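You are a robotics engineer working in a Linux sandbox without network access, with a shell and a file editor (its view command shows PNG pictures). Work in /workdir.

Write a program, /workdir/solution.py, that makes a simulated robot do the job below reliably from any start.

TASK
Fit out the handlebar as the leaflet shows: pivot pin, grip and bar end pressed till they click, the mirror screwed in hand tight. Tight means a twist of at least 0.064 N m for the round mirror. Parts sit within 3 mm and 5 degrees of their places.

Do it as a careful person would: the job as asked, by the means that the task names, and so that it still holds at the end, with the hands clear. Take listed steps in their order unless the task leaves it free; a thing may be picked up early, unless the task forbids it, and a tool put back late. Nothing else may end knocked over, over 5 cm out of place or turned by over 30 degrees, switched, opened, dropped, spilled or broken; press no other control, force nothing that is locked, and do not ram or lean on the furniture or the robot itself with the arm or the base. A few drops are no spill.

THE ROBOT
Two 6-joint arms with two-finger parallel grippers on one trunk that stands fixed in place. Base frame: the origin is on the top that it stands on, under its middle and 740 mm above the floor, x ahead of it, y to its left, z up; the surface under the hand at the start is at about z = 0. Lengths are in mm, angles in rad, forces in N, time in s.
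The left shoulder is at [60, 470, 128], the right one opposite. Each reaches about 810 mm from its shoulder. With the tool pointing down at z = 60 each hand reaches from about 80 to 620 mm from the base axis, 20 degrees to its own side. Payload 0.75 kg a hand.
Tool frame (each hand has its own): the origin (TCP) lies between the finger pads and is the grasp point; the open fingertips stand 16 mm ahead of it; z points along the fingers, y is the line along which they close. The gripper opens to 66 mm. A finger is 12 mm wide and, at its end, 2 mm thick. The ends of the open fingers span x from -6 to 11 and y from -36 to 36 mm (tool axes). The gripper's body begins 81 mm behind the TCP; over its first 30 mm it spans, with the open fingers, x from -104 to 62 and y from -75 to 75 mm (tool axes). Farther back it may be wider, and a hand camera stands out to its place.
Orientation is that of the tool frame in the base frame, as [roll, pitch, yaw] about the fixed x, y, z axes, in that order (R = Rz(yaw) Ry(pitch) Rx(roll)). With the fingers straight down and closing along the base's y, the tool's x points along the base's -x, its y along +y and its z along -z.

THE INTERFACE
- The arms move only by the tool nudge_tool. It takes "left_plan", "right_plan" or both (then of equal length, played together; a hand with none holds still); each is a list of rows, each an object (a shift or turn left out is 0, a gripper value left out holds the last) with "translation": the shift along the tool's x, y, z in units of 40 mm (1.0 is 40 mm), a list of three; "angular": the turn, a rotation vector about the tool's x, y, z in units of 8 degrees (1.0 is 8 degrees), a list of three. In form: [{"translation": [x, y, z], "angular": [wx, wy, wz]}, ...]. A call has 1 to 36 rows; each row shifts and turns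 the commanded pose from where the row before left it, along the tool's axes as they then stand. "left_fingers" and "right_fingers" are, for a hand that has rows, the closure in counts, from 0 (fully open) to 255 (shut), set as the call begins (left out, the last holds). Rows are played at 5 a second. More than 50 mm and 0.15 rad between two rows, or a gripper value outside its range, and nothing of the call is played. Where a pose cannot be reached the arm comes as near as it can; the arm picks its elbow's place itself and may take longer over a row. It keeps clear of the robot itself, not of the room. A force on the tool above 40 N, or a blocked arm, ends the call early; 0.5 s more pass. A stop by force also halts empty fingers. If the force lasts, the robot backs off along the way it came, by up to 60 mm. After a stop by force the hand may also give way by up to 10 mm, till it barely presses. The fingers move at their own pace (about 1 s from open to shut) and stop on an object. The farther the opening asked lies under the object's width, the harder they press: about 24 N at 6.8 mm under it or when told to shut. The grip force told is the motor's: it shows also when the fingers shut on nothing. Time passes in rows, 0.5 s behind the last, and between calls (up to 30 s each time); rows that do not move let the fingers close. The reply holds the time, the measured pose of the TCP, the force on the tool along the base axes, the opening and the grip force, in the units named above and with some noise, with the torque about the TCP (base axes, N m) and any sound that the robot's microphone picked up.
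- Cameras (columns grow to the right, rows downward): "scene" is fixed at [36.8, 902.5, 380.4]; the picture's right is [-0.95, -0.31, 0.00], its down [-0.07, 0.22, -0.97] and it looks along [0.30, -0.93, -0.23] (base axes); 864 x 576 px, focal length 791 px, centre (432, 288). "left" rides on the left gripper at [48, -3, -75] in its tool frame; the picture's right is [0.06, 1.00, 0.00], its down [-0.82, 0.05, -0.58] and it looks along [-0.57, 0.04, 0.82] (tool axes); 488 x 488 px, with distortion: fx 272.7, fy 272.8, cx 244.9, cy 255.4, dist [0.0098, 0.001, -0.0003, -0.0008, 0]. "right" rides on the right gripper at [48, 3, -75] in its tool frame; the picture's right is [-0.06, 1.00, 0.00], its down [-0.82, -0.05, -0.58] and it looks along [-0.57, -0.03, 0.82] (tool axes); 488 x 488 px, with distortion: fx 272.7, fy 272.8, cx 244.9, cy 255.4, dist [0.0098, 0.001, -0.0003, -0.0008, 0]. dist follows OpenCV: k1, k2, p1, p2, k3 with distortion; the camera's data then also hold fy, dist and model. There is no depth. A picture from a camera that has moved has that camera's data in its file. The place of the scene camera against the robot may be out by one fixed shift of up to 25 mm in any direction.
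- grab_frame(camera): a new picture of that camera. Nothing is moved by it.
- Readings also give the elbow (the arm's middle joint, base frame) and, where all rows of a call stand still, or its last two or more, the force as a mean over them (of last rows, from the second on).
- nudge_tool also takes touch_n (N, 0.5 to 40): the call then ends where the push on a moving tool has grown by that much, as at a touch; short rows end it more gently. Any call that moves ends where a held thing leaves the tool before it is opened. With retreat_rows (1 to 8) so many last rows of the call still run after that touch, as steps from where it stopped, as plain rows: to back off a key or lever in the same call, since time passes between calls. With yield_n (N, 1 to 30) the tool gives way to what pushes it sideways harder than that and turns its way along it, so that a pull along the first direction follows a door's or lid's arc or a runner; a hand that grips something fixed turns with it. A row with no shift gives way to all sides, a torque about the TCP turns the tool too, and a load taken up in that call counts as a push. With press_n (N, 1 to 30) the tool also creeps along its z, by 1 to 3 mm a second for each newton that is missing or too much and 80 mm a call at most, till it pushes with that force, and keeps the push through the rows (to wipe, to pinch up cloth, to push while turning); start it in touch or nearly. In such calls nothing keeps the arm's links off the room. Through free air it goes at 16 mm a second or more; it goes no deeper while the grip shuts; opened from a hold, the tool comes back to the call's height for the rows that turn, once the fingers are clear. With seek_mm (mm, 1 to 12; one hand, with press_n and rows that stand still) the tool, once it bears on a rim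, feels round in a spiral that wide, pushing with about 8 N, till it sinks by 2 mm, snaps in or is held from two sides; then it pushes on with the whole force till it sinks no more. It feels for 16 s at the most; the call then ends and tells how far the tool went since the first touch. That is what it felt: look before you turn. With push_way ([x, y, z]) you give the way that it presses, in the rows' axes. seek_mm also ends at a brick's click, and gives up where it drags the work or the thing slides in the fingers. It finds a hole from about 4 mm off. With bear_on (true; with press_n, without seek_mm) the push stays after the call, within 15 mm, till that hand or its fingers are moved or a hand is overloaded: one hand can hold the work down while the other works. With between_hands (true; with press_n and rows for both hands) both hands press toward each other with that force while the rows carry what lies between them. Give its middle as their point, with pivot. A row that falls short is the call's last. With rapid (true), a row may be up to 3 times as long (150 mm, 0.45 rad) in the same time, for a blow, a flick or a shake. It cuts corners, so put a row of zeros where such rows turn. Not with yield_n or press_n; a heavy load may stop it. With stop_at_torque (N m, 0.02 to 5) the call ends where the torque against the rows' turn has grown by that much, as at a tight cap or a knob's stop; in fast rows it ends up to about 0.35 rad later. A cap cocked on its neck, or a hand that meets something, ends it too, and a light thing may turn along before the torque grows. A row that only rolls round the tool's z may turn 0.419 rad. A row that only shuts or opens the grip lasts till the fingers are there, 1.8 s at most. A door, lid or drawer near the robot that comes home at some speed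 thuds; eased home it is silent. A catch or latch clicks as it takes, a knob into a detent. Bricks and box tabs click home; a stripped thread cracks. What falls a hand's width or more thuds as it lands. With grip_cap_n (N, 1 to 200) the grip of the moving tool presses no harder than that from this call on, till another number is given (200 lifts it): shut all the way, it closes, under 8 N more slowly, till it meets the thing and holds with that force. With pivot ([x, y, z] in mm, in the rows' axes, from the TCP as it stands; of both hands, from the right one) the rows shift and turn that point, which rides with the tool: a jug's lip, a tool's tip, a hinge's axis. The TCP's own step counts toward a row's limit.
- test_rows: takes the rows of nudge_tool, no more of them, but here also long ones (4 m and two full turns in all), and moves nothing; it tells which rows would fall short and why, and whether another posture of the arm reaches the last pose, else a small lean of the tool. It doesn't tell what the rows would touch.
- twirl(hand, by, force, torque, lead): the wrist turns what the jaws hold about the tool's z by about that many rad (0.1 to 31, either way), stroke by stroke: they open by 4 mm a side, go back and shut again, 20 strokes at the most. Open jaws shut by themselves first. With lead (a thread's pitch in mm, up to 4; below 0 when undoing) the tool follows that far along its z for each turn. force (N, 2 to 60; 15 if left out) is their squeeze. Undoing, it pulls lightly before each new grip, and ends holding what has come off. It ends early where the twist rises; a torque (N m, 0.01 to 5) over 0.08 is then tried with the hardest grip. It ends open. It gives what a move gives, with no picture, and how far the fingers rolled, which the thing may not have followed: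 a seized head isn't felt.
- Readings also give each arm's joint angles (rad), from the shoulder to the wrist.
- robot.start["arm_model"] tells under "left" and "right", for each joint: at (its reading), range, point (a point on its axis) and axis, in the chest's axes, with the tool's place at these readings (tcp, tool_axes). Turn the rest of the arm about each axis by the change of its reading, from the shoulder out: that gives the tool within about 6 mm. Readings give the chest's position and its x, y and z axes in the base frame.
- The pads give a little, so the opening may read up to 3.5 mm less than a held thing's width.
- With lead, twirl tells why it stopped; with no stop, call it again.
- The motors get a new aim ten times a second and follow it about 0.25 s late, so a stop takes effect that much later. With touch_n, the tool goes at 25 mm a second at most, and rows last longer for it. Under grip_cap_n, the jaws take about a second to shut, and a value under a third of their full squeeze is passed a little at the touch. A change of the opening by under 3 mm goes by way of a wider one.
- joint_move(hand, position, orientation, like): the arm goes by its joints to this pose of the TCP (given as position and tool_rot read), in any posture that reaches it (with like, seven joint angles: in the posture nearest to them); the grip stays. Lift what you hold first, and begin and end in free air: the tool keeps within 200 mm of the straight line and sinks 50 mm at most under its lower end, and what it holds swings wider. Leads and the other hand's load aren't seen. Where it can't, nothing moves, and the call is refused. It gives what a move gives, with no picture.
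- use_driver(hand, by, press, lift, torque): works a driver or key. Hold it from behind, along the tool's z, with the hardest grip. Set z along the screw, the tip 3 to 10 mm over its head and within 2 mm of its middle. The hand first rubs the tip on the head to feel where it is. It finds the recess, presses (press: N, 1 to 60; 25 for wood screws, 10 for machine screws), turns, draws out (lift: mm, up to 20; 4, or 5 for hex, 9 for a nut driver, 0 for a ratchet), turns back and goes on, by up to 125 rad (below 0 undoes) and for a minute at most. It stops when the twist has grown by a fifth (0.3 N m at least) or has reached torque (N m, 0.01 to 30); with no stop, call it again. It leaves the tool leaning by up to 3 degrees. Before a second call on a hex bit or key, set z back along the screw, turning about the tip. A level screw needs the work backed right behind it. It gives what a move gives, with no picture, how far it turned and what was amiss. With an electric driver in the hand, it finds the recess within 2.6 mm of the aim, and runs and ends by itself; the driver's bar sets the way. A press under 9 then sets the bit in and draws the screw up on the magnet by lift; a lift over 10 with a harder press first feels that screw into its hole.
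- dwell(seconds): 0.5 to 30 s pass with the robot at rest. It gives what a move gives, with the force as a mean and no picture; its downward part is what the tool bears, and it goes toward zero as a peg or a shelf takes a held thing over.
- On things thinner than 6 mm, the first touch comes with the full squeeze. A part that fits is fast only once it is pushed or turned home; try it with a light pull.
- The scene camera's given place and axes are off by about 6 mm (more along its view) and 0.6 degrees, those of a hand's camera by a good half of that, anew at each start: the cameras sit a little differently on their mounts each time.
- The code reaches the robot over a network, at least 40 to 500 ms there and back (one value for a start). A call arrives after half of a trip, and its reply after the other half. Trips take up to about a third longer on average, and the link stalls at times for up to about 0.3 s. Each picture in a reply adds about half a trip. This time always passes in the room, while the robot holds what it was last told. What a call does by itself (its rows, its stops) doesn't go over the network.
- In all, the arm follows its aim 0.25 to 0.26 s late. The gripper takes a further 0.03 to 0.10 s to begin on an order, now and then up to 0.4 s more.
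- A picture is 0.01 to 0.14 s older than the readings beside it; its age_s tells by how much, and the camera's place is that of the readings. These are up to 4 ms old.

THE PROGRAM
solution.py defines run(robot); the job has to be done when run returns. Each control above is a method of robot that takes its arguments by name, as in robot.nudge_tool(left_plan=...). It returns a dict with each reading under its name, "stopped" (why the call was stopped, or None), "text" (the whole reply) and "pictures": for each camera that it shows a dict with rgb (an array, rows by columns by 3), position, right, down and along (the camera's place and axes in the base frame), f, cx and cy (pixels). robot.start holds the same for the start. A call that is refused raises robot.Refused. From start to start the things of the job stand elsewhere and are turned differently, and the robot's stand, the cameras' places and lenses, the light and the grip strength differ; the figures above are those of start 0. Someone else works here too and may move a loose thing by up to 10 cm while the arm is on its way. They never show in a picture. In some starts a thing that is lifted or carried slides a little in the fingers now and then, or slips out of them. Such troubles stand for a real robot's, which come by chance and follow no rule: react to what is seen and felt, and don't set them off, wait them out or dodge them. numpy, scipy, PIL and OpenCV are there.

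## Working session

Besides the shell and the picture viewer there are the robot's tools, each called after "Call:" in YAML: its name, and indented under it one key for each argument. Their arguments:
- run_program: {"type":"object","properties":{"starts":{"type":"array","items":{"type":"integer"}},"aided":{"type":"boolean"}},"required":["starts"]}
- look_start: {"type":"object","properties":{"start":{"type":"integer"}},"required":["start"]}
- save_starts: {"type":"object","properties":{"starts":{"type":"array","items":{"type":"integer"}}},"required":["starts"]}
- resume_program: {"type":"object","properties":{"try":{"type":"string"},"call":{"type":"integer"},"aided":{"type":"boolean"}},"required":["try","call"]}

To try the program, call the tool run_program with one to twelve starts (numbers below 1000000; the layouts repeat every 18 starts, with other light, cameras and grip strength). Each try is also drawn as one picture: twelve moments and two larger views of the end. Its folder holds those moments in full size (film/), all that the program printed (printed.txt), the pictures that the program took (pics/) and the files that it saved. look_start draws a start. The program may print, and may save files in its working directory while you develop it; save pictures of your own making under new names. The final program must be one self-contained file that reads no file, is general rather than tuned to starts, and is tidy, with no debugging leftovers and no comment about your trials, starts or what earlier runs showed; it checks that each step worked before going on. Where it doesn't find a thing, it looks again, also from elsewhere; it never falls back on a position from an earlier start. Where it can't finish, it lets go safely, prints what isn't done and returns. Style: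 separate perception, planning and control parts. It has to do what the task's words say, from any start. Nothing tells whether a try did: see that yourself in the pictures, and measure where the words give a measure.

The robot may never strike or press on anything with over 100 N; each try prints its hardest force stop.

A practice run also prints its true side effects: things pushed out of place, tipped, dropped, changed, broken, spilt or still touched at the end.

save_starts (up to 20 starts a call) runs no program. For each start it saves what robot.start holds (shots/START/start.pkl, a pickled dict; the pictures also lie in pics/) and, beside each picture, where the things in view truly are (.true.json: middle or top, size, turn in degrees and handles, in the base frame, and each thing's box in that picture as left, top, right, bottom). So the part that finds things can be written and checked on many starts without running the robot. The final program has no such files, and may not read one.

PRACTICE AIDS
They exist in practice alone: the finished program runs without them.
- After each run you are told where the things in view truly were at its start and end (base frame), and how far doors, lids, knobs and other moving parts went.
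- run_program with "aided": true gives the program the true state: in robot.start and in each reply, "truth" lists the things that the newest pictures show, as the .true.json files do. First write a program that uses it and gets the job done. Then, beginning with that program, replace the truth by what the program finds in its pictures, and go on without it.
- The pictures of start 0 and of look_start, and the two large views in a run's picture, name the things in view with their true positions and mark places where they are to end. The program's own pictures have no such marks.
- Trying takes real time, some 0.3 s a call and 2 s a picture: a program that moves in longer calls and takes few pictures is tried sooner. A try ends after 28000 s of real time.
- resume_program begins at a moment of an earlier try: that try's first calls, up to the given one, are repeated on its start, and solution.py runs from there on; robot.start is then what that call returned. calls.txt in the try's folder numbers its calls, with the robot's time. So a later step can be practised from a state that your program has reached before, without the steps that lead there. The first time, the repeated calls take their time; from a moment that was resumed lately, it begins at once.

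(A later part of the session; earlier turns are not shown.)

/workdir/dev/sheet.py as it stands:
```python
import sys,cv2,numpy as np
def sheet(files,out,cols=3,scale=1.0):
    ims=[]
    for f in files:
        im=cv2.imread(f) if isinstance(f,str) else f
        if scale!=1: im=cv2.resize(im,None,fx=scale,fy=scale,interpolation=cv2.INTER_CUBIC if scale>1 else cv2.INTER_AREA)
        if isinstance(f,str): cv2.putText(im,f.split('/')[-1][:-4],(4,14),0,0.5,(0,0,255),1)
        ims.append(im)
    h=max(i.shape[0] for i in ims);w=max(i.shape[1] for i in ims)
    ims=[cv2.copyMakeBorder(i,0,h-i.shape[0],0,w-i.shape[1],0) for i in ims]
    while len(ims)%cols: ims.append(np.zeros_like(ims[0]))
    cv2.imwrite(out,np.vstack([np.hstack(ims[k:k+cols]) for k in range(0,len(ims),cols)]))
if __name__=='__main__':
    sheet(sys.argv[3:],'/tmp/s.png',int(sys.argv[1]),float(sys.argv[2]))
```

```bash
cd /workdir; grep -v "call " runs/028_start55/log.txt | sed -n 146,186p | cut -c1-260; tail -30 runs/028_start55/printed.txt | cut -c1-200; sed -n 120,169p src/b_shapes.py; ls runs/028_start55
```

```text
[125 566s] DROP pivot pin share 0.19 at [315. 400. 188.]
[126 567s] REPLY nudge_tool ['heard: thud']
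[127 568s] PRINT fit the pivot pin: let go on purpose
[127 568s] > recover
[129 571s] > draw_back left 25
[134 579s]   see 134_l handlebar stub NO sup 0.92 n 29 like 0.60  moved [0. 0. 0.] [0. 0. 0.]
[134 579s]   see 134_r handlebar stub OK sup 0.74 n 58 like 0.73  moved [ 0.3 -0.4 -0.1] [ 0.  -0.1 -0.1]
[134 579s] > locate pivot pin
[134 579s] > study pivot pin
[134 579s] > find pivot pin
[134 579s] > overview left 65
[138 589s]   see 138_l handlebar stub OK sup 0.85 n 59 like 0.71  moved [-1.2  0.1 -0.9] [-0.1  0.1 -0. ]
[138 591s]   sightings 138_l pivot pin ['0.53 [339. 360.] r2', '0.52 [330. 367.] r0', '0.46 [346. 353.] r1']
[138 591s] > confirm pivot pin
[141 604s]   sightings 141_l pivot pin ['0.31 [338. 360.] r2', '0.25 [331. 369.] r1', '0.13 [331. 369.] r1']
[144 618s]   sightings 144_l pivot pin ['0.67 [352. 356.] r1', '0.65 [339. 361.] r2', '0.27 [322. 367.] r0']
[144 618s]   see 144_l pivot pin OK sup 0.72 n 40 like 0.97  moved [0.8 0.3 0.7] [6.7 5.3 0.5]
[144 618s] > study pivot pin
[147 631s]   see 147_l grip board NO sup 0.96 n 17 like 0.59  moved [0. 0. 0.] [0. 0. 0.]
[147 631s]   see 147_l pivot pin OK sup 0.58 n 52 like 0.47 S moved [-6.3  1.4  4.9] [0.8 1.3 1.3]
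[147 631s]   see 147_l pivot pin OK sup 0.59 n 52 like 0.46 S moved [-5.9  2.   4.9] [1.7 1.9 1.4]
[147 631s]   sightings 147_l pivot pin ['0.65 [339. 362.] r2', '0.31 [333. 349.] r1', '0.26 [327. 338.] r1']
[147 631s]   see 147_l pivot pin OK sup 0.74 n 51 like 0.93  moved [-1.3  3.  -1. ] [-0.1  0.   0. ]
[147 631s] > put_in pivot pin
[147 631s] > pick_up pivot pin
[147 634s] > take left pivot pin
[147 634s] > hover left pivot pin
[150 654s]   see 150_l pivot pin OK sup 0.56 n 57 like 0.51  moved [ 0.6 -1.6 -1.8] [ 0.  -0.3  0. ]
[150 654s]   see 150_l pivot pin OK sup 0.65 n 57 like 0.59 S moved [ 0.8 -1.6 -1.6] [ 0.5 -3.5  0. ]
[150 656s]   sightings 150_l pivot pin ['0.20 [335. 362.] r1', '0.12 [329. 362.] r1', '0.12 [346. 360.] r2']
[153 671s]   see 153_l pivot pin OK sup 0.63 n 55 like 0.54  moved [ 0.2  0.  -0.5] [-0.4 -0.1 -0. ]
[153 671s]   see 153_l pivot pin OK sup 0.65 n 55 like 0.55 S moved [ 0.5 -0.  -1.1] [-1.1 -0.9  0.2]
[153 672s]   sightings 153_l pivot pin ['0.22 [334. 361.] r1', '0.19 [328. 359.] r1', '0.17 [346. 361.] r2']
[156 679s]   settle left True 1 from [ 2.1 -0.7 -3.6] [-0.1 -0.7  0.4] to [-0.6 -0.4  0.8] [-0.3  0.2  0.2] trim [-0.  -0.9  0.   0.  -0.  -0.8]
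[160 687s]   settle left False 3 from [ 1.2 -0.2 -3.7] [ 0.  -0.5  0.3] to [ 1.4  0.2 -1.5] [-0.   0.2  0.1] trim [-0.   1.1  0.8 -0.5 -1.8 -1.1]
[162 694s] > pass_on left pivot pin
[162 694s] > hand_over left pivot pin
[162 695s] > lay_down left pivot pin
[162 695s] > hand_over left pivot pin
[162 695s] > lay_down left pivot pin
[162 696s] PRINT fit the pivot pin: the pivot pin cannot be fitted as it is held
[125] DROP pivot pin share 0.19 at [315. 400. 188.]
fit the pivot pin: let go on purpose
fit the pivot pin: the pivot pin cannot be fitted as it is held
fit the pivot pin: the pivot pin cannot be fitted as it is held
fit the pivot pin: the pivot pin cannot be fitted as it is held
fit the pivot pin: the pivot pin cannot be fitted as it is held
fit the pivot pin: the pivot pin cannot be fitted as it is held
fit the pivot pin: the pivot pin cannot be fitted as it is held
fit the pivot pin: the pivot pin cannot be fitted as it is held
clear the hands: no room to lay the pivot pin down
clear the hands: no room to lay the pivot pin down
clear the hands: no room to lay the pivot pin down
clear the hands: no room to lay the pivot pin down
clear the hands: no room to lay the pivot pin down
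clear the hands: no room to lay the pivot pin down
clear the hands: no room to lay the pivot pin down
clear the hands: no room to lay the pivot pin down
Not done: fit the pivot pin; fit the thrust ring; fit the throttle tube; fit the hand grip; fit the bar end; fit the mirror; check the lever; clear the hands
HAND_CAMERA = [box((32, 68), (-22, 22), (-110, -66), "black", trust=0)]
SWEPT_HAND = [lathe(2, [(-220, 108), (-105, 108), (-66, 80), (16, 42)], "black", sides=12, trust=0)]


@functools.lru_cache(maxsize=None)
def gripper_shape(width):
    """The fingers at a whole number of millimetres of opening, and the body behind them."""
    wedge = [(8.6, -0.1, 16), (8.6, 1.8, 16), (-1.3, -0.1, 16), (-1.3, 1.8, 16),
             (-25.1, 6.5, -50), (-25.1, 20, -50), (19, 6, -37), (20.2, 26.1, -40.7)]
    root = [(x, y, z) for x, z in ((-25, -50), (21, -38), (26, -44), (28, -52), (26, -80), (-25, -80))
            for y in (6.5, 29)]
    pieces = [box((-32, 32), (-75, 75), (-110, -78), "black", trust=0),
              box((-104, 32), (-28, 28), (-220, -105), "black", trust=0)]
    for side in (-1, 1):
        for points, trust in ((wedge, 1), (root, 0)):
            pieces.append(Piece((np.array(points) + EY * width / 2) * (1, side, 1), "black",
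                                trust=trust, creases=False))
    return pieces


@dataclass(eq=False)
class Kind:
    """A sort of thing. A part has a seat on the stub and comes off it along its axis."""
    name: str
    shape: list
    seat: np.ndarray = None
    axis: np.ndarray = None
    round: bool = False


STUB = Kind("handlebar stub", stub_shape())
LEVER_BOARD = Kind("lever board", lever_board_shape())
GRIP_BOARD = Kind("grip board", grip_board_shape())
LEAFLET = Kind("leaflet", leaflet_shape())
STAND = Kind("surroundings", surroundings_shape())
LEVER = Kind("brake lever", lever_shape(), shift(*PIN_HOLE[:2], 85.55), EY)
PIN = Kind("pivot pin", pin_shape(), shift(*PIN_HOLE - 5.6 * EZ), EZ, True)
RING = Kind("thrust ring", ring_shape(), shift(-23.5, 0, BAR_Z), EX, True)
TUBE = Kind("throttle tube", tube_shape(), shift(38.5, 0, BAR_Z), EX, True)
GRIP = Kind("hand grip", grip_shape(), shift(43, 0, BAR_Z), EX, True)
PLUG = Kind("bar end", bar_end_shape(), shift(BAR_END, 0, BAR_Z), EX, True)
MIRROR = Kind("mirror", mirror_shape(), shift(*BOSS - 10 * EZ), EZ)
PARTS = (LEVER, PIN, RING, TUBE, GRIP, PLUG, MIRROR)
SLABS = [kind.shape[0] for kind in (STUB, LEVER_BOARD, GRIP_BOARD)]        # what a part may lie on

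HOLDERS = {RING: (GRIP_BOARD, shift(-60, -95, 30)), TUBE: (GRIP_BOARD, shift(-0.5, -20, 31)),
           GRIP: (GRIP_BOARD, shift(-1, 65, 35)), PLUG: (GRIP_BOARD, shift(42, -95, 29)),
           MIRROR: (LEVER_BOARD, shift(0, 85.3, 12))}


calls.txt
ck_1.pkl
ck_2.pkl
ck_3.pkl
ck_4.pkl
film
film.png
joints.pkl
log.txt
ov
pics
printed.txt
solution.py
```

```bash
cd /workdir; cat dev/hooks.py; cat src/b_tarm.py
```

```text
# ---------------- development hooks (never part of the final program) ----------------
import os, pickle, time as _time, io
np.set_printoptions(suppress=True, linewidth=200, precision=2)
_LOG = open('log.txt', 'w'); _N = [0]; _T0 = _time.time(); _TRUTH = {}
def log(*a):
    print('[%d %ds]' % (_N[0], _time.time() - _T0), *a, file=_LOG, flush=True)
def say(*a):
    print('[%d]' % _N[0], *a); log(*a)
_USUAL = tuple(a + b for a in ('left_', 'right_') for b in ('position', 'tool_rot', 'wrist_force', 'torque', 'gripper_width', 'finger_force', 'joint angles', 'elbow', 'mean force')) + ('time_s', 'chest', 'left joints allow', 'right joints allow', 'head pan', 'hardest press', 'stops so far')
class _Robot:
    def __init__(s, robot): s._r = robot; s.start = robot.start; s.Refused = robot.Refused; _note(robot.start)
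    def __getattr__(s, name):
        def f(**kw):
            r = getattr(s._r, name)(**kw); _N[0] += 1; _note(r)
            extra = [l for l in r['text'].splitlines() if not l.startswith(_USUAL) and l.strip()] if name != 'grab_frame' else []
            keys = {k: v for k, v in r.items() if not k.startswith(_USUAL) and k not in ('text', 'pictures', 'truth') and v is not None}
            if extra: log('REPLY', name, str(extra)[:200])
            if name != 'grab_frame': log('   call', name, 'L', r['left_position'], r['left_wrist_force'], r['left_gripper_width'], 'R', r['right_position'], r['right_wrist_force'], r['right_gripper_width'], 't', r['time_s'])
            return r
        return f
def _note(r):
    for t in r.get('truth') or []: _TRUTH[t['name']] = t
_NAMES = {'handlebar stub': STUB, 'lever board': LEVER_BOARD, 'grip board': GRIP_BOARD}
def put_truth(w):
    T = _TRUTH
    for n, k in _NAMES.items():
        if n in T: w.put(k, flat_pose(*T[n]['centre'][:2], T[n]['yaw'] * DEG), flat_spread(1, .5))
    for k, (b, p) in HOLDERS.items():
        if w[b].known: w.put(k, w[b].pose @ p, spread(1, .7), w[b])
    if 'pivot pin' in T: w.put(PIN, shift(*T['pivot pin']['centre']), spread([2, 2, .7], .2))
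    if 'brake lever' in T:
        t = T['brake lever']; w.put(LEVER, flat_pose(*t['centre'][:2], t['yaw'] * DEG, t['centre'][2]) @ shift(-73, -14, 0), spread([3, 3, 2], [2 + t['tilt'] * .7, 1.5 + t['tilt'] * .3, 1.5]))
    if 'handlebar leaflet' in T:
        t = T['handlebar leaflet']; w.put(LEAFLET, flat_pose(*t['centre'][:2], (t['yaw'] + 90) * DEG) @ shift(-96.5), flat_spread(3, 1))
def truth_of(*words):
    return [(t['name'], t['centre'], t.get('yaw'), t.get('tilt')) for n, t in _TRUTH.items() if any(w in n for w in words)]
os.makedirs('ov', exist_ok=True)
_view, _observe = World.view, World.observe
def _my_view(self, side, picture):
    v = _view(self, side, picture); v.tag = '%03d_%s' % (_N[0], side[0]); v.picture = picture
    v.overlay = cv2.resize((255 * (np.clip(v.rgb[..., ::-1], 0, 255) / 255) ** .75).astype('uint8'), None, fx=2, fy=2, interpolation=cv2.INTER_CUBIC); v.k = 0
    cv2.imwrite('ov/%s.jpg' % v.tag, v.overlay); _dump(v, self, side)
    return v
def _dump(v, w, side):
    pickle.dump(dict(side=side, picture={k: x for k, x in v.picture.items() if k != 'rgb'}, balance=w.arms[side].balance, mount=w.arms[side].mount,
                     arms={s: (a.pose, a.width, a.reading) for s, a in w.arms.items()}, bodies={k.name: b.pose for k, b in w.bodies.items() if b.known}), open('ov/%s.pkl' % v.tag, 'wb'))
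def _my_observe(self, view, side, kind, *a, **kw):
    rel = lambda: inverse(self.arms[side].pose) @ self[kind].pose
    before = rel(); fit = _observe(self, view, side, kind, *a, **kw)
    if fit.count:
        d = step_between(before, rel()); (kind in PARTS or kind is STUB or not fit.taken or np.abs(d[:3]).max() > 4) and log('  see', view.tag, kind.name, 'OK' if fit.taken else 'NO', 'sup %.2f n %d like %.2f' % (fit.support, fit.count, likeness(kind.shape, view, fit.pose)), 'S' * int(fit.searched), 'moved', d[:3].round(1), (d[3:] / DEG).round(1))
        self.aim(view, side, kind); e = outline(kind.shape, self[kind].pose, view, 3.0)
        colour = [(0, 255, 255), (255, 0, 255), (0, 255, 0), (0, 128, 255), (255, 255, 0)][view.k % 5] if fit.taken else (0, 0, 255); view.k += 1
        for u in (view.pixels(place(self[kind].pose, e.points)) + .5) * 2 - .5: cv2.circle(view.overlay, tuple(np.round(u * 16).astype(int)), 12, colour, -1, cv2.LINE_AA, 4)
        cv2.imwrite('ov/%s.jpg' % view.tag, view.overlay); _dump(view, self, side)
    return fit
World.view, World.observe = _my_view, _my_observe
class _P(pickle.Pickler):
    def persistent_id(s, o):
        if isinstance(o, Kind): return ('kind', o.name)
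        if isinstance(o, _Robot): return ('robot', 0)
        if isinstance(o, type) and globals().get(o.__name__) is o: return ('class', o.__name__)
def checkpoint(job, name):
    with open('ck_%s.pkl' % name, 'wb') as f: _P(f).dump((_N[0], job, {k: v for k, v in _TRUTH.items()}))
    log('checkpoint', name)
def restore(robot, run, name):
    class U(pickle.Unpickler):
        def persistent_load(s, p):
            if p[0] == 'kind': return next(k for k in globals().values() if isinstance(k, Kind) and k.name == p[1])
            return robot if p[0] == 'robot' else globals()[p[1]]
    _N[0], job, T = U(open('/workdir/runs/%s/ck_%s.pkl' % (run, name), 'rb')).load(); _TRUTH.update(T)
    for a in job.world.arms.values():
        was = a.reading; a.take(robot.start); log('restore diff', step_between(was, a.reading))
    return job
_settle = Hand.settle
def _my_settle(self, goal, point=None, *a, **kw):
    n = _N[0]; e0 = step_between(goal, self.pose); ok = _settle(self, goal, point, *a, **kw); e = step_between(goal, self.pose)
    log('  settle', self.side, ok, _N[0] - n, 'from', e0[:3].round(1), (e0[3:] / DEG).round(1), 'to', e[:3].round(1), (e[3:] / DEG).round(1), 'trim', (self.trim * 1e3).round(1)); return ok
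Hand.settle = _my_settle

_DATA = []
_play = Rig.play
def _my_play(self, aims, **o):
    try: _play(self, aims, **o)
    finally:
        for h in aims:
            if h.command_known: _DATA.append((h.side, h.command, h.arm.reading, h.arm.force, h.arm.torque))
        pickle.dump(_DATA, open('joints.pkl', 'wb'))
Rig.play = _my_play
def state(job, side, kind, note=''):
    d, a = job.offset(kind); rel = inverse(job.seat(kind)) @ job.world[kind].pose
    ang = rotation_vector(turn_between(kind.axis, rel[:3, :3] @ kind.axis)) if kind is not LEVER else rotation_vector(rel)
    arm = job.hands[side].arm
    log(note, kind.name, 'd %.1f' % d, 'aside', a.round(1), 'ang', (ang / DEG).round(1), 'F', (job.seat(kind)[:3, :3].T @ arm.force).round(0), 'w', arm.width)
def true_state(job, kind):
    n = [k for k in _TRUTH if kind.name in k]
    s = _TRUTH['handlebar stub']; S = flat_pose(*s['centre'][:2], s['yaw'] * DEG)
    for k in n: t = _TRUTH[k]; log('  TRUE', k, place(inverse(S), t['centre']).round(1), 'yaw', round(t['yaw'] - s['yaw'], 1), 'tilt', t.get('tilt'), 'stub', s['centre'], s['yaw'])
# ======================================================================================
# The arms' kinematics
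# ======================================================================================

SHOULDERS = {"left": np.array([60.0, 470, 128]), "right": np.array([60.0, -470, 128])}
OTHER = {"left": "right", "right": "left"}
UPPER_ARM, ELBOW_OFFSET = np.hypot(300, 59.55), np.arctan2(59.55, 300)
FOREARM, WRIST_TO_TOOL = 300.0, 199.7
JOINT_LOW = np.array([-2.6, -1.3, 0.47, -2.4, 0.3, -2.92])
JOINT_HIGH = np.array([2.6, 1.1, 2.85, 2.4, 2.08, 2.92])


def turns_about(axis, angles):
    first, second = (axis + 1) % 3, (axis + 2) % 3
    turns = np.zeros(np.shape(angles) + (3, 3))
    turns[..., axis, axis] = 1
    turns[..., first, first] = turns[..., second, second] = np.cos(angles)
    turns[..., second, first] = np.sin(angles)
    turns[..., first, second] = -np.sin(angles)
    return turns


@dataclass
class Posture:
    """Where an arm is for one or many sets of joint angles."""
    tool: np.ndarray
    corner: np.ndarray      # where the upper arm bends toward the elbow
    elbow: np.ndarray
    wrist: np.ndarray
    axes: list


def posture(side, joints):
    q = np.moveaxis(np.asarray(joints), -1, 0)
    waist = turns_about(2, q[0])
    corner = SHOULDERS[side] + UPPER_ARM * np.cos(ELBOW_OFFSET) * (waist @ turns_about(1, q[1]))[..., 2]
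    elbow = SHOULDERS[side] + UPPER_ARM * (waist @ turns_about(1, q[1] + ELBOW_OFFSET))[..., 2]
    forearm = waist @ turns_about(1, q[1] + q[2]) @ turns_about(2, q[3])
    wrist = elbow + FOREARM * forearm[..., 2]
    hand = forearm @ turns_about(1, q[4]) @ turns_about(2, q[5])
    tool = np.tile(np.eye(4), wrist.shape[:-1] + (1, 1))
    tool[..., :3, :3], tool[..., :3, 3] = hand, wrist + WRIST_TO_TOOL * hand[..., 2]
    axes = [waist[..., 2], waist[..., 1], waist[..., 1], forearm[..., 2], forearm[..., 1], hand[..., 2]]
    return Posture(tool, corner, elbow, wrist, axes)


def jacobian(side, joints, point=None):
    """Shift of a point (the TCP if none is given) and turn of the tool per joint, in base axes."""
    arm = posture(side, joints)
    point = arm.tool[:3, 3] if point is None else point
    pivots = np.array([SHOULDERS[side]] * 2 + [arm.elbow] + [arm.wrist] * 3)
    return np.c_[np.cross(arm.axes, point - pivots), arm.axes].T


def solve_joints(side, tools):
    """The elbow-up joint angles for one or many tool poses; out of reach, the arm is straight."""
    reach = tools[..., :3, 3] - WRIST_TO_TOOL * tools[..., :3, 2] - SHOULDERS[side]
    x, y, z = np.moveaxis(reach, -1, 0)
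    cosine = np.clip((x * x + y * y + z * z - UPPER_ARM ** 2 - FOREARM ** 2) / (2 * UPPER_ARM * FOREARM), -1, 1)
    waist, bend = np.arctan2(y, x), np.arccos(cosine)
    lift = np.arctan2(np.hypot(x, y), z) - np.arctan2(FOREARM * np.sin(bend), UPPER_ARM + FOREARM * cosine)
    hand = turns_about(1, -lift - bend) @ turns_about(2, -waist) @ tools[..., :3, :3]
    return np.stack([waist, lift - ELBOW_OFFSET, bend + ELBOW_OFFSET,
                     np.arctan2(hand[..., 1, 2], hand[..., 0, 2]), np.arccos(np.clip(hand[..., 2, 2], -1, 1)),
                     np.arctan2(hand[..., 2, 1], -hand[..., 2, 0])], axis=-1)


def joint_room(joints):
    """How far the joints are from the nearest of their working limits."""
    return np.minimum(joints - JOINT_LOW, JOINT_HIGH - joints).min(axis=-1)


def arm_solids(side, tool, width):
    """The gripper and the links of an arm, as shapes and their poses."""
    links = posture(side, solve_joints(side, tool))
    joints = (SHOULDERS[side], links.elbow), (links.elbow, links.wrist)
    return [(gripper_shape(round(width)), tool), (HAND_CAMERA, tool)] + [
        (ARM_LINK, pose(start, turn_between(EZ, unit(end - start)))) for start, end in joints]
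```

```bash
cd /workdir; python dev/sheet.py 3 0.5 runs/028_start55/ov/138_l.jpg runs/028_start55/ov/141_l.jpg runs/028_start55/ov/144_l.jpg runs/028_start55/ov/147_l.jpg runs/028_start55/ov/153_l.jpg runs/028_start55/ov/167_l.jpg; grep -v "call " runs/028_start62/log.txt | grep -A75 "DROP thrust" | cut -c1-200
```

```text
[169 611s] DROP thrust ring share 0.35 at [ 297. -250.  100.]
[171 615s] PRINT fit the thrust ring: let go on purpose
[171 615s] > recover
[173 617s] > draw_back right 25
[178 625s]   see 178_l handlebar stub OK sup 0.86 n 503 like 0.83  moved [ 0.  -0.4  0.1] [-0.  -0.  -0.1]
[178 625s]   see 178_r handlebar stub OK sup 0.73 n 292 like 0.59  moved [0.3 0.7 0.2] [-0.1  0.   0. ]
[178 625s] > locate thrust ring
[178 625s] > study thrust ring
[178 625s] > find thrust ring
[178 625s] > overview right 65
[178 625s] > park left
[183 641s]   see 183_r handlebar stub OK sup 0.85 n 199 like 0.74  moved [-0.   0.3  0.1] [-0.1  0.  -0. ]
[183 642s]   sightings 183_r thrust ring ['0.76 [298. -61.] r1', '0.74 [298. -61.] r1', '0.73 [ 297. -243.] r1']
[183 642s] > confirm thrust ring
[186 661s]   see 186_r handlebar stub OK sup 0.85 n 287 like 0.54  moved [ 0.9 -0.3 -0.9] [-0.1 -0.1  0.2]
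[186 664s]   sightings 186_r thrust ring ['0.00 [320. -85.] r1', '0.00 [320. -85.] r1', '0.00 [311. -34.] r1']
[190 688s]   see 190_r handlebar stub OK sup 0.87 n 304 like 0.85  moved [-0.5  0.8 -0.1] [-0.   0.2 -0.1]
[190 689s]   sightings 190_r thrust ring ['0.70 [289. -23.] r1', '0.69 [289. -23.] r1', '0.68 [299. -60.] r1']
[190 689s]   see 190_r thrust ring OK sup 0.70 n 68 like 0.99  moved [-3.  -1.1  3. ] [  0.5 -20.5  -0.5]
[190 689s] > study thrust ring
[194 708s]   see 194_r handlebar stub OK sup 0.80 n 450 like 0.64  moved [-0.6  0.6  0.1] [ 0.1  0.  -0. ]
[194 708s]   see 194_r thrust ring OK sup 0.66 n 58 like 0.84  moved [-0.9 -2.5 -7. ] [ 0.3 -2.9 -0.2]
[194 708s]   see 194_r thrust ring OK sup 0.58 n 61 like 0.76 S moved [-1.4 -0.5  1.5] [-0.7 -3.4 -0.8]
[194 709s]   sightings 194_r thrust ring ['0.21 [289. -34.] r1', '0.16 [289. -34.] r1', '0.14 [296. -59.] r1']
[194 709s] > put_in thrust ring
[194 709s] > pick_up thrust ring
[194 717s] > take left thrust ring
[194 717s] > hover left thrust ring
[197 745s]   see 197_l handlebar stub OK sup 0.86 n 102 like 0.52  moved [-0.3  0.4  0.5] [-0.4  0.1 -0. ]
[197 745s]   see 197_l grip board NO sup 0.84 n 39 like 0.41  moved [0. 0. 0.] [0. 0. 0.]
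[197 746s]   see 197_l thrust ring NO sup 0.15 n 35 like 0.11  moved [0. 0. 0.] [0. 0. 0.]
[197 746s]   see 197_l thrust ring NO sup 0.21 n 21 like 0.00 S moved [0. 0. 0.] [0. 0. 0.]
[197 748s]   sightings 197_l thrust ring ['0.09 [277.  45.] r1', '0.09 [ 250. -134.] r1', '0.06 [277.  45.] r1']
[197 748s] PRINT fit the thrust ring: the thrust ring is not where it was
[197 748s] > recover
[201 756s]   see 201_l handlebar stub OK sup 0.85 n 96 like 0.51  moved [-0.  -0.1  0.2] [-0.2  0.   0. ]
[201 756s]   see 201_r handlebar stub OK sup 0.80 n 460 like 0.62  moved [-0.3 -0.  -0. ] [-0. -0.  0.]
[201 756s] > locate thrust ring
[201 756s] > study thrust ring
[204 777s]   see 204_r handlebar stub OK sup 0.74 n 229 like 0.44  moved [ 0.4  0.9 -0.5] [ 0.3 -0.2 -0. ]
[204 777s]   see 204_r lever board NO sup 0.92 n 29 like 0.35  moved [0. 0. 0.] [0. 0. 0.]
[204 777s]   see 204_r thrust ring NO sup 0.34 n 67 like 0.31  moved [0. 0. 0.] [0. 0. 0.]
[204 777s]   see 204_r thrust ring NO sup 0.27 n 67 like 0.37  moved [0. 0. 0.] [0. 0. 0.]
[204 778s]   sightings 204_r thrust ring ['0.15 [319. -75.] r1', '0.06 [313. -52.] r1', '0.00 [319. -75.] r1']
[207 798s]   see 207_r handlebar stub OK sup 0.89 n 564 like 0.79  moved [ 0.4  0.4 -0.4] [ 0.1 -0.  -0.2]
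[207 798s]   see 207_r grip board NO sup 0.92 n 24 like 0.66  moved [0. 0. 0.] [0. 0. 0.]
[207 798s]   see 207_r thrust ring NO sup 0.38 n 50 like 0.37  moved [0. 0. 0.] [0. 0. 0.]
[207 798s]   see 207_r thrust ring OK sup 0.66 n 47 like 0.40 S moved [ 5.5  1.8 -2.7] [0.1 9.1 0.5]
[207 799s]   sightings 207_r thrust ring ['0.50 [ 224. -148.] r0', '0.22 [307. -87.] r1', '0.06 [180. -15.] r1']
[207 799s] > put_in thrust ring
[207 799s] > pick_up thrust ring
[207 802s] > take right thrust ring
[207 802s] > hover right thrust ring
[212 844s]   see 212_r handlebar stub OK sup 0.85 n 158 like 0.56  moved [-1.5 -1.1 -1.3] [-0.3  0.4 -0.3]
[212 844s]   see 212_r thrust ring NO sup 0.29 n 102 like 0.37 S moved [0. 0. 0.] [0. 0. 0.]
[212 845s]   see 212_r thrust ring NO sup 0.33 n 96 like 0.30 S moved [0. 0. 0.] [0. 0. 0.]
[212 845s]   sightings 212_r thrust ring ['0.00 [314. -78.] r1', '0.00 [309. -59.] r1', '0.00 [314. -78.] r1']
[212 845s] PRINT fit the thrust ring: the thrust ring is not where it was
[212 845s] > recover
[216 853s]   see 216_l handlebar stub NO sup 0.79 n 28 like 0.96  moved [0. 0. 0.] [0. 0. 0.]
[216 853s]   see 216_r handlebar stub OK sup 0.86 n 163 like 0.52  moved [ 0.4 -0.3 -0.3] [-0.1  0.1  0. ]
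[216 853s] > locate thrust ring
[216 853s] > study thrust ring
[219 867s]   see 219_r handlebar stub OK sup 0.84 n 368 like 0.70  moved [-0.3  0.8  0.1] [ 0.1 -0.2 -0.1]
[219 867s]   see 219_r thrust ring OK sup 0.58 n 50 like 0.84  moved [-3.3 -3.  -6. ] [-0.6 -2.1  0.5]
[219 867s]   see 219_r thrust ring OK sup 0.72 n 50 like 0.97  moved [-4.6 -3.9 -5.5] [ 0.4 -9.1 -0.3]
[219 867s] > put_in thrust ring
[219 867s] > pick_up thrust ring
[219 884s] PRINT fit the thrust ring: no way to take the thrust ring
[219 884s] > recover
[223 901s]   see 223_l handlebar stub NO sup 0.82 n 28 like 0.99  moved [0. 0. 0.] [0. 0. 0.]
[223 901s]   see 223_r handlebar stub OK sup 0.83 n 389 like 0.70  moved [ 0.3 -0.2  0. ] [-0.  -0.  -0.1]
[223 901s] > locate thrust ring
[223 901s] > study thrust ring
[226 916s]   see 226_r handlebar stub OK sup 0.76 n 329 like 0.56  moved [-0.5  0.4  0.2] [ 0.4  0.1 -0.2]
[226 917s]   see 226_r thrust ring NO sup 0.28 n 96 like 0.35  moved [0. 0. 0.] [0. 0. 0.]
```

View /tmp/s.png

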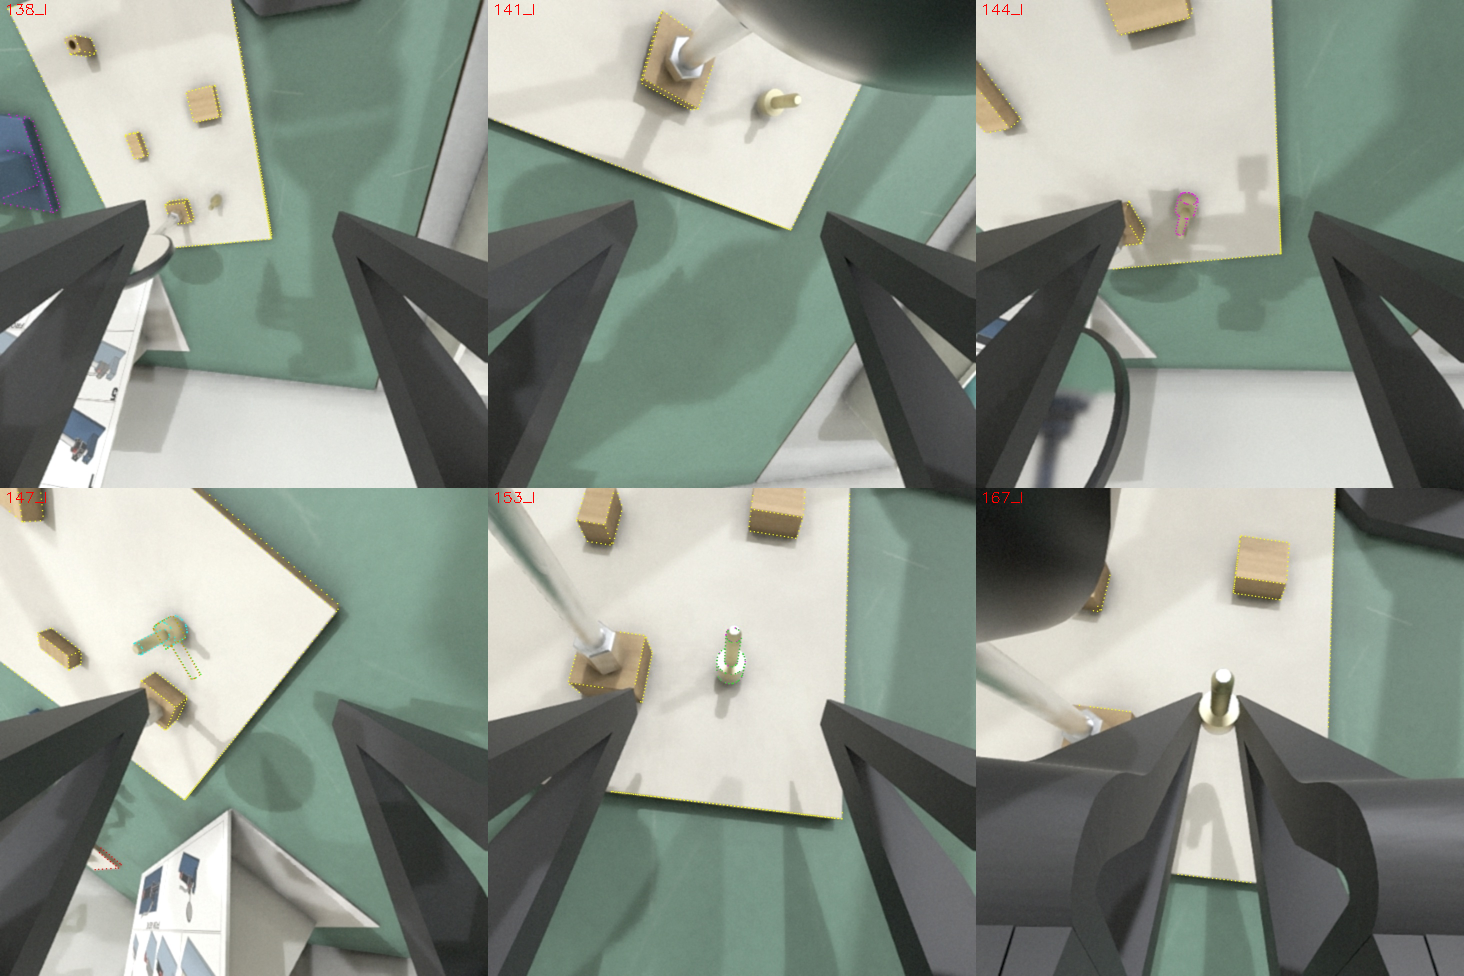

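```bash
cd /workdir; python dev/sheet.py 3 0.5 runs/028_start62/ov/183_r.jpg runs/028_start62/ov/186_r.jpg runs/028_start62/ov/190_r.jpg runs/028_start62/ov/194_r.jpg runs/028_start62/ov/207_r.jpg runs/028_start62/ov/219_r.jpg; grep -v "call " runs/028_start62/log.txt | grep "PRINT\|sightings.*ring" | tail -32 | cut -c1-160
```

```text
[171 615s] PRINT fit the thrust ring: let go on purpose
[183 642s]   sightings 183_r thrust ring ['0.76 [298. -61.] r1', '0.74 [298. -61.] r1', '0.73 [ 297. -243.] r1']
[186 664s]   sightings 186_r thrust ring ['0.00 [320. -85.] r1', '0.00 [320. -85.] r1', '0.00 [311. -34.] r1']
[190 689s]   sightings 190_r thrust ring ['0.70 [289. -23.] r1', '0.69 [289. -23.] r1', '0.68 [299. -60.] r1']
[194 709s]   sightings 194_r thrust ring ['0.21 [289. -34.] r1', '0.16 [289. -34.] r1', '0.14 [296. -59.] r1']
[197 748s]   sightings 197_l thrust ring ['0.09 [277.  45.] r1', '0.09 [ 250. -134.] r1', '0.06 [277.  45.] r1']
[197 748s] PRINT fit the thrust ring: the thrust ring is not where it was
[204 778s]   sightings 204_r thrust ring ['0.15 [319. -75.] r1', '0.06 [313. -52.] r1', '0.00 [319. -75.] r1']
[207 799s]   sightings 207_r thrust ring ['0.50 [ 224. -148.] r0', '0.22 [307. -87.] r1', '0.06 [180. -15.] r1']
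[212 845s]   sightings 212_r thrust ring ['0.00 [314. -78.] r1', '0.00 [309. -59.] r1', '0.00 [314. -78.] r1']
[212 845s] PRINT fit the thrust ring: the thrust ring is not where it was
[219 884s] PRINT fit the thrust ring: no way to take the thrust ring
[226 918s]   sightings 226_r thrust ring ['0.00 [316. -67.] r1', '0.00 [316. -67.] r1', '0.00 [310. -48.] r1']
[230 944s]   sightings 230_r thrust ring ['0.25 [275. -76.] r1', '0.24 [275. -76.] r1', '0.00 [276.  47.] r1']
[233 958s]   sightings 233_r thrust ring ['0.66 [146.  81.] r1', '0.63 [146.  81.] r1', '0.59 [ 204. -141.] r1']
[236 972s]   sightings 236_l thrust ring ['0.68 [153. 113.] r1', '0.66 [153. 113.] r1', '0.63 [142.  94.] r1']
[239 984s]   sightings 239_r thrust ring ['0.65 [147.  43.] r1', '0.60 [142.  63.] r1', '0.58 [142.  63.] r1']
[255 1018s] PRINT fit the thrust ring: the fingers missed the thrust ring
[266 1045s]   sightings 266_r thrust ring ['0.03 [183. -24.] r1', '0.01 [183. -24.] r1', '0.01 [188. -43.] r1']
[279 1088s] PRINT fit the thrust ring: the thrust ring does not stay put
[302 1142s] PRINT fit the thrust ring: the fingers missed the thrust ring
[313 1170s]   sightings 313_r thrust ring ['0.52 [189. -35.] r1', '0.22 [189. -35.] r1', '0.20 [183. -11.] r1']
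[317 1188s]   sightings 317_r thrust ring ['0.67 [190. -94.] r1', '0.63 [184. -71.] r1', '0.37 [190. -94.] r1']
[321 1209s]   sightings 321_r thrust ring ['0.02 [ 206. -115.] r1', '0.00 [200. -93.] r1', '0.00 [200. -93.] r1']
[321 1209s] PRINT fit the thrust ring: the thrust ring is not where it was
[323 1219s] PRINT Not done: fit the thrust ring; fit the throttle tube; fit the hand grip; fit the bar end; fit the mirror; check the lever
```

View /tmp/s.png

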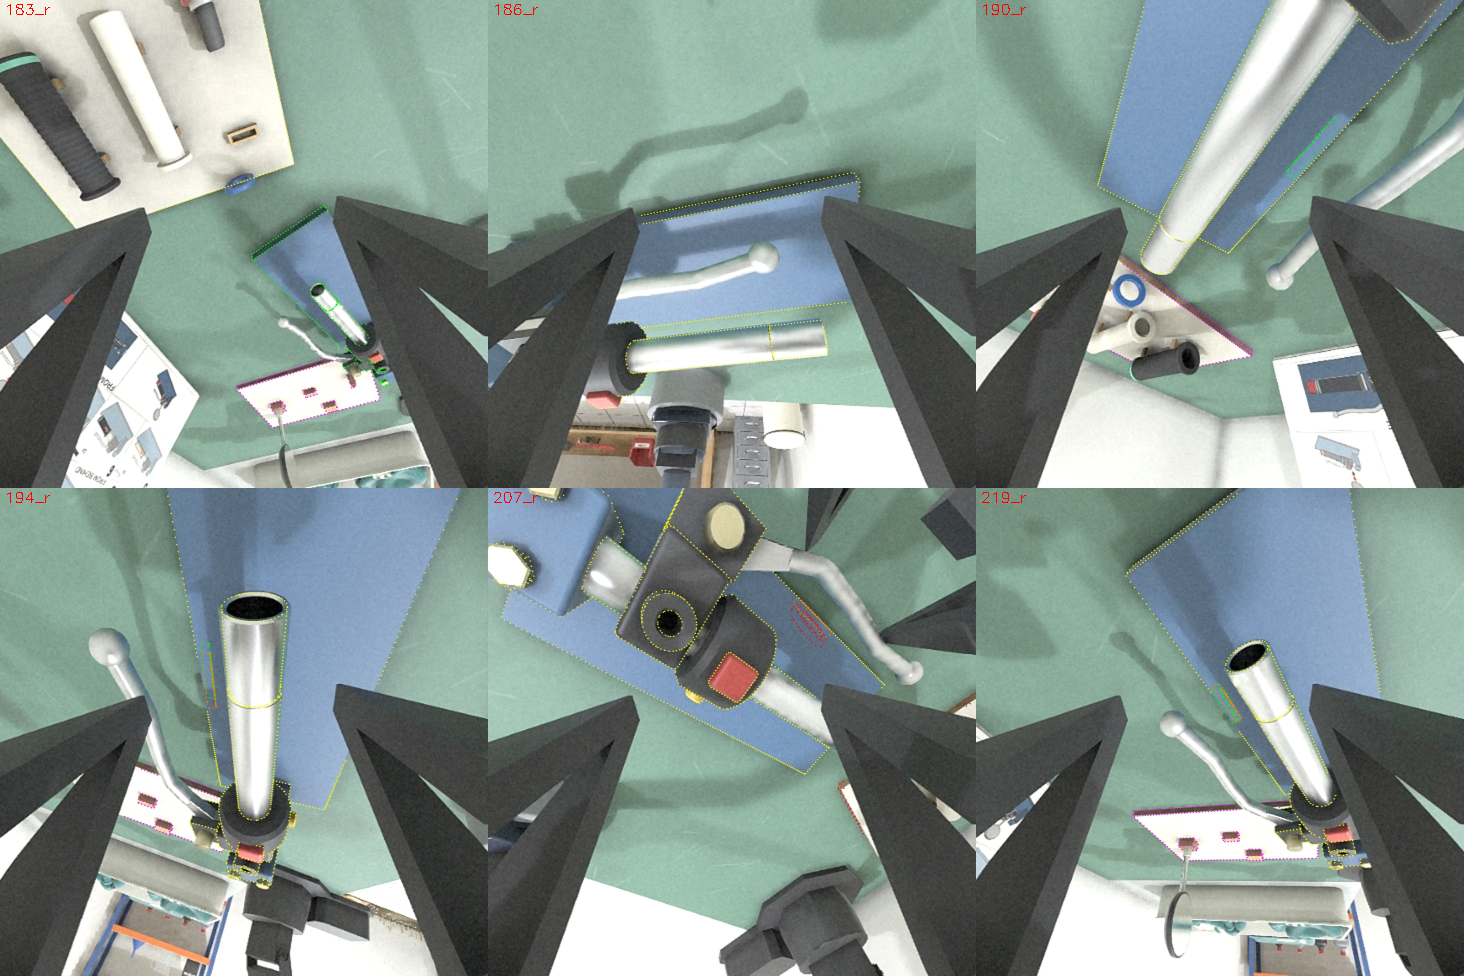

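```bash
cd /workdir; cat src/d_world.py | sed -n 60,242p; grep -n "^def \|^class \|    def " src/c_vision.py
```

```text
        self.anchor = np.zeros(6)
        self.take(start)
        picture = start["pictures"][side]
        axes = Rotation.from_matrix(np.c_[picture["right"], picture["down"], picture["along"]])
        self.mount = inverse(self.reading) @ pose(picture["position"], axes.as_matrix())
        self.mount_support = 0.0
        self.balance = colour_balance(picture)

    def take(self, reply):
        self.reading = reading_pose(reply, self.side)
        self.joints = solve_joints(self.side, self.reading)
        self.width = reply[self.side + "_gripper_width"]
        self.force = np.array(reply[self.side + "_wrist_force"])
        self.torque = np.array(reply[self.side + "_torque"])
        self._model = self.model(self.reading)

    def nearness(self, joints):
        return np.exp(-np.linalg.norm(joints - self.anchor) / self.REMAINDER_RANGE)

    def model(self, reading):
        """Shift and turn of the tool (base axes) for each term: offsets, sag, gains, mounting."""
        joints, turn, position = solve_joints(self.side, reading), reading[:3, :3], reading[:3, 3]
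        motion = jacobian(self.side, joints)
        weight = jacobian(self.side, joints, position - 110 * turn[:, 2])[2]
        travel = joints - (-np.sign(SHOULDERS[self.side][1]), 0.4, 1.2, 0, 1.4, 0)
        return np.hstack([motion * 0.03, motion * weight * 1e-4, motion * travel * 0.02,
                          carrier(pose(position - (300, 0, 100))) * (3, 3, 3, 0.02, 0.02, 0.02),
                          np.kron(np.eye(2), turn) * (1, 1, 1, 0.01, 0.01, 0.01),
                          self.REMAINDER * self.nearness(joints)])

    @property
    def pose(self):
        error = self._model @ self.terms
        return pose(self.reading[:3, 3] + error[:3], rotation(error[3:]) @ self.reading[:3, :3])

    def reading_for(self, tool):
        """What the arm has to read for its tool to be truly at a pose."""
        reading = tool
        for _ in range(4):
            error = self.model(reading) @ self.terms
            reading = pose(tool[:3, 3] - error[:3], rotation(-error[3:]) @ tool[:3, :3])
        return reading

    def sensitivity(self, size):
        rows = np.zeros((6, size))
        rows[:, self.cells] = np.kron(np.eye(2), self.pose[:3, :3].T) @ self._model
        return rows

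    def correct(self, change):
        self.terms = self.terms + change[self.cells]

    def move_anchor(self, covariance):
        """Lets the remainder fade by the way that the arm has come since the last picture."""
        kept = self.nearness(self.joints)
        cells = np.arange(self.cells.stop - 6, self.cells.stop)
        self.terms[-6:] *= kept
        covariance[cells] *= kept
        covariance[:, cells] *= kept
        covariance[cells, cells] += 1 - kept ** 2
        self.anchor = self.joints
        self._model = self.model(self.reading)

    def find_mount(self, picture):
        """Sets the camera's place on the hand by the outline of the open fingers."""
        view = View(picture, self.mount, balance=self.balance)
        fit = fit_pose(gripper_shape(round(self.width)), view, np.eye(4), spread(3, 0.25))
        if fit.support > self.mount_support + 0.1:
            self.mount, self.mount_support = inverse(fit.pose) @ self.mount, fit.support

    def solids(self):
        return arm_solids(self.side, self.pose, self.width)


class World:
    """Everything that is believed about the room."""

    def __init__(self, start):
        self.arms = {side: Arm(side, slice(i * Arm.TERMS, (i + 1) * Arm.TERMS), start)
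                     for i, side in enumerate(SHOULDERS)}
        first = 2 * Arm.TERMS
        kinds = (STUB, LEVER_BOARD, GRIP_BOARD, LEAFLET, STAND) + PARTS
        self.bodies = {kind: Body(kind, slice(first + 6 * i, first + 6 * i + 6)) for i, kind in enumerate(kinds)}
        self.covariance = np.eye(first + 6 * len(kinds))
        self.put(STAND, np.eye(4), flat_spread(1, 1))
        for side, arm in self.arms.items():
            arm.find_mount(start["pictures"][side])

    def __getitem__(self, kind):
        return self.bodies[kind]

    def put(self, kind, where, covariance, parent=None):
        """Starts a body's estimate anew at a pose in the base frame."""
        body = self[kind]
        body.parent, body.local = parent, where if parent is None else inverse(parent.pose) @ where
        self.covariance[body.cells] = self.covariance[:, body.cells] = 0
        self.covariance[body.cells, body.cells] = covariance

    def forget(self, kind):
        body = self[kind]
        body.lead = body.position
        body.parent = body.local = None

    def loosen(self, kind, covariance):
        """Allows for a body having moved."""
        cells = self[kind].cells
        self.covariance[cells, cells] += covariance

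    def play(self, kind, size, degrees):
        """The covariance of a part's having moved by about so much; the lever in its slot can only do so flat."""
        slotted = kind is LEVER and self[kind].parent is self[STUB]
        return (flat_spread if slotted else spread)(size, degrees)

    def snapshot(self):
        return (self.covariance.copy(), [arm.terms for arm in self.arms.values()],
                [body.local for body in self.bodies.values()])

    def restore(self, snapshot):
        self.covariance = snapshot[0].copy()
        for arm, terms in zip(self.arms.values(), snapshot[1]):
            arm.terms = terms
        for body, local in zip(self.bodies.values(), snapshot[2]):
            body.local = local

    def solids(self, without=()):
        return [(kind.shape, body.pose) for kind, body in self.bodies.items() if body.known and kind not in without]

    def view(self, side, picture):
        for arm in self.arms.values():
            arm.move_anchor(self.covariance)
        arm = self.arms[side]
        return self.aim(View(picture, None, balance=arm.balance), side)

    def aim(self, view, side, kind=None, *without):
        """Gives a view the newest estimate of its camera and of all that may hide a thing."""
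        arm = self.arms[side]
        things = [([piece for piece in shape if kind not in PARTS or piece not in SLABS], where)
                  for shape, where in self.solids((kind, *without, STAND))]
        view.camera, view.covers = arm.pose @ arm.mount, things + arm.solids()[:1] + self.arms[OTHER[side]].solids()
        return view

    def doubt(self, side, kind):
        """How a body's pose, as a camera sees it, follows the state, and its covariance."""
        arm, body, size = self.arms[side], self[kind], len(self.covariance)
        rows = body.sensitivity(size) - carrier(inverse(arm.pose) @ body.pose) @ arm.sensitivity(size)
        middle = shift(*np.mean([piece.centre for piece in kind.shape], axis=0))
        sight = place(inverse(body.pose @ middle), place(arm.pose, arm.mount[:3, 3]))
        blur = spread(0.0005 * np.linalg.norm(sight), 0.08)
        blur[:3, :3] += 0.002 ** 2 * np.outer(sight, sight)
        return rows, rows @ self.covariance @ rows.T + carried(blur, inverse(middle))

    def observe(self, view, side, kind, start=None):
        """Fits a known body to a view; a fit that the picture bears out updates the filter."""
        rows, expected = self.doubt(side, kind)
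        given = kind.shape, self.aim(view, side, kind), self[kind].pose, expected
        fit = best_fit(*given) if start is None else fit_pose(*given, start)
        support, count = (GOOD_SUPPORT, LEAST_SAMPLES) if kind in PARTS else (GOOD_SUPPORT + 0.17 * fit.searched, 40)
        fit.taken = fit.support >= support and fit.count >= count
        if fit.taken:
            gain = self.covariance @ rows.T @ np.linalg.inv(expected)
            change = gain @ step_between(self[kind].pose, fit.pose)
            self.covariance -= gain @ (expected - fit.covariance) @ gain.T
            self.covariance = (self.covariance + self.covariance.T) / 2
            for item in (*self.arms.values(), *self.bodies.values()):
                item.correct(change)
        return fit

    def track(self, views, kind, allowances):
        """Refits a part in several views, allowing for no more of a move than they ask for.

        Gives the best support that it has in one of them, or 0 if it is not seen.
        """
        before, best = self.snapshot(), None
        for allowance in allowances:
            self.restore(before)
            self.loosen(kind, allowance)
            fits = [self.observe(view, side, kind) for side, view in views.items()]
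            supports = [fit.support for fit in fits if fit.count >= LEAST_SAMPLES]
            if not best or sum(supports) > best[0] + 0.08:
                best = sum(supports), max(fit.support * fit.taken for fit in fits), self.snapshot()
            if min(supports, default=1) > CLEAR_SUPPORT:
                break
        self.restore(best[2])
        return best[1]
27:def paint_odds(colours, paint):
36:def colour_balance(picture):
46:def edge_field(image, floor):
53:def hidden_from(eye, points, covers, grow=1.2):
65:class View:
68:    def __init__(self, picture, camera, covers=(), balance=(1, 1, 1)):
78:    def project(self, points):
89:    def pixels(self, points):
92:    def rays(self, pixels):
98:    def on_level(self, pixels, z):
102:    def inside(self, pixels, margin=3):
105:    def hidden(self, points):
109:    def sample(image, pixels):
114:    def painted(self, paint):
119:    def directions(self, blur):
128:class Outline:
135:    def __getitem__(self, index):
138:    def __len__(self):
142:def outline(shape, where, view, spacing=4.0):
178:def edge_normals(view, to_camera, edges):
185:def inward_signs(shape, view, to_camera, edges, pixels, normals):
191:def edge_peaks(view, pixels, normals, reach):
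210:class Fit:
220:def field_scores(view, edges, poses, blur):
232:def step_poses(steps):
238:def search_pose(shape, view, guess, covariance):
257:def match_edges(shape, view, where, reach):
276:def soft_match(offsets, strengths, expected, width):
284:def edge_biases(edges, inward, normals):
290:def fit_pose(shape, view, guess, covariance, start=None):
309:def best_fit(shape, view, guess, covariance):
```

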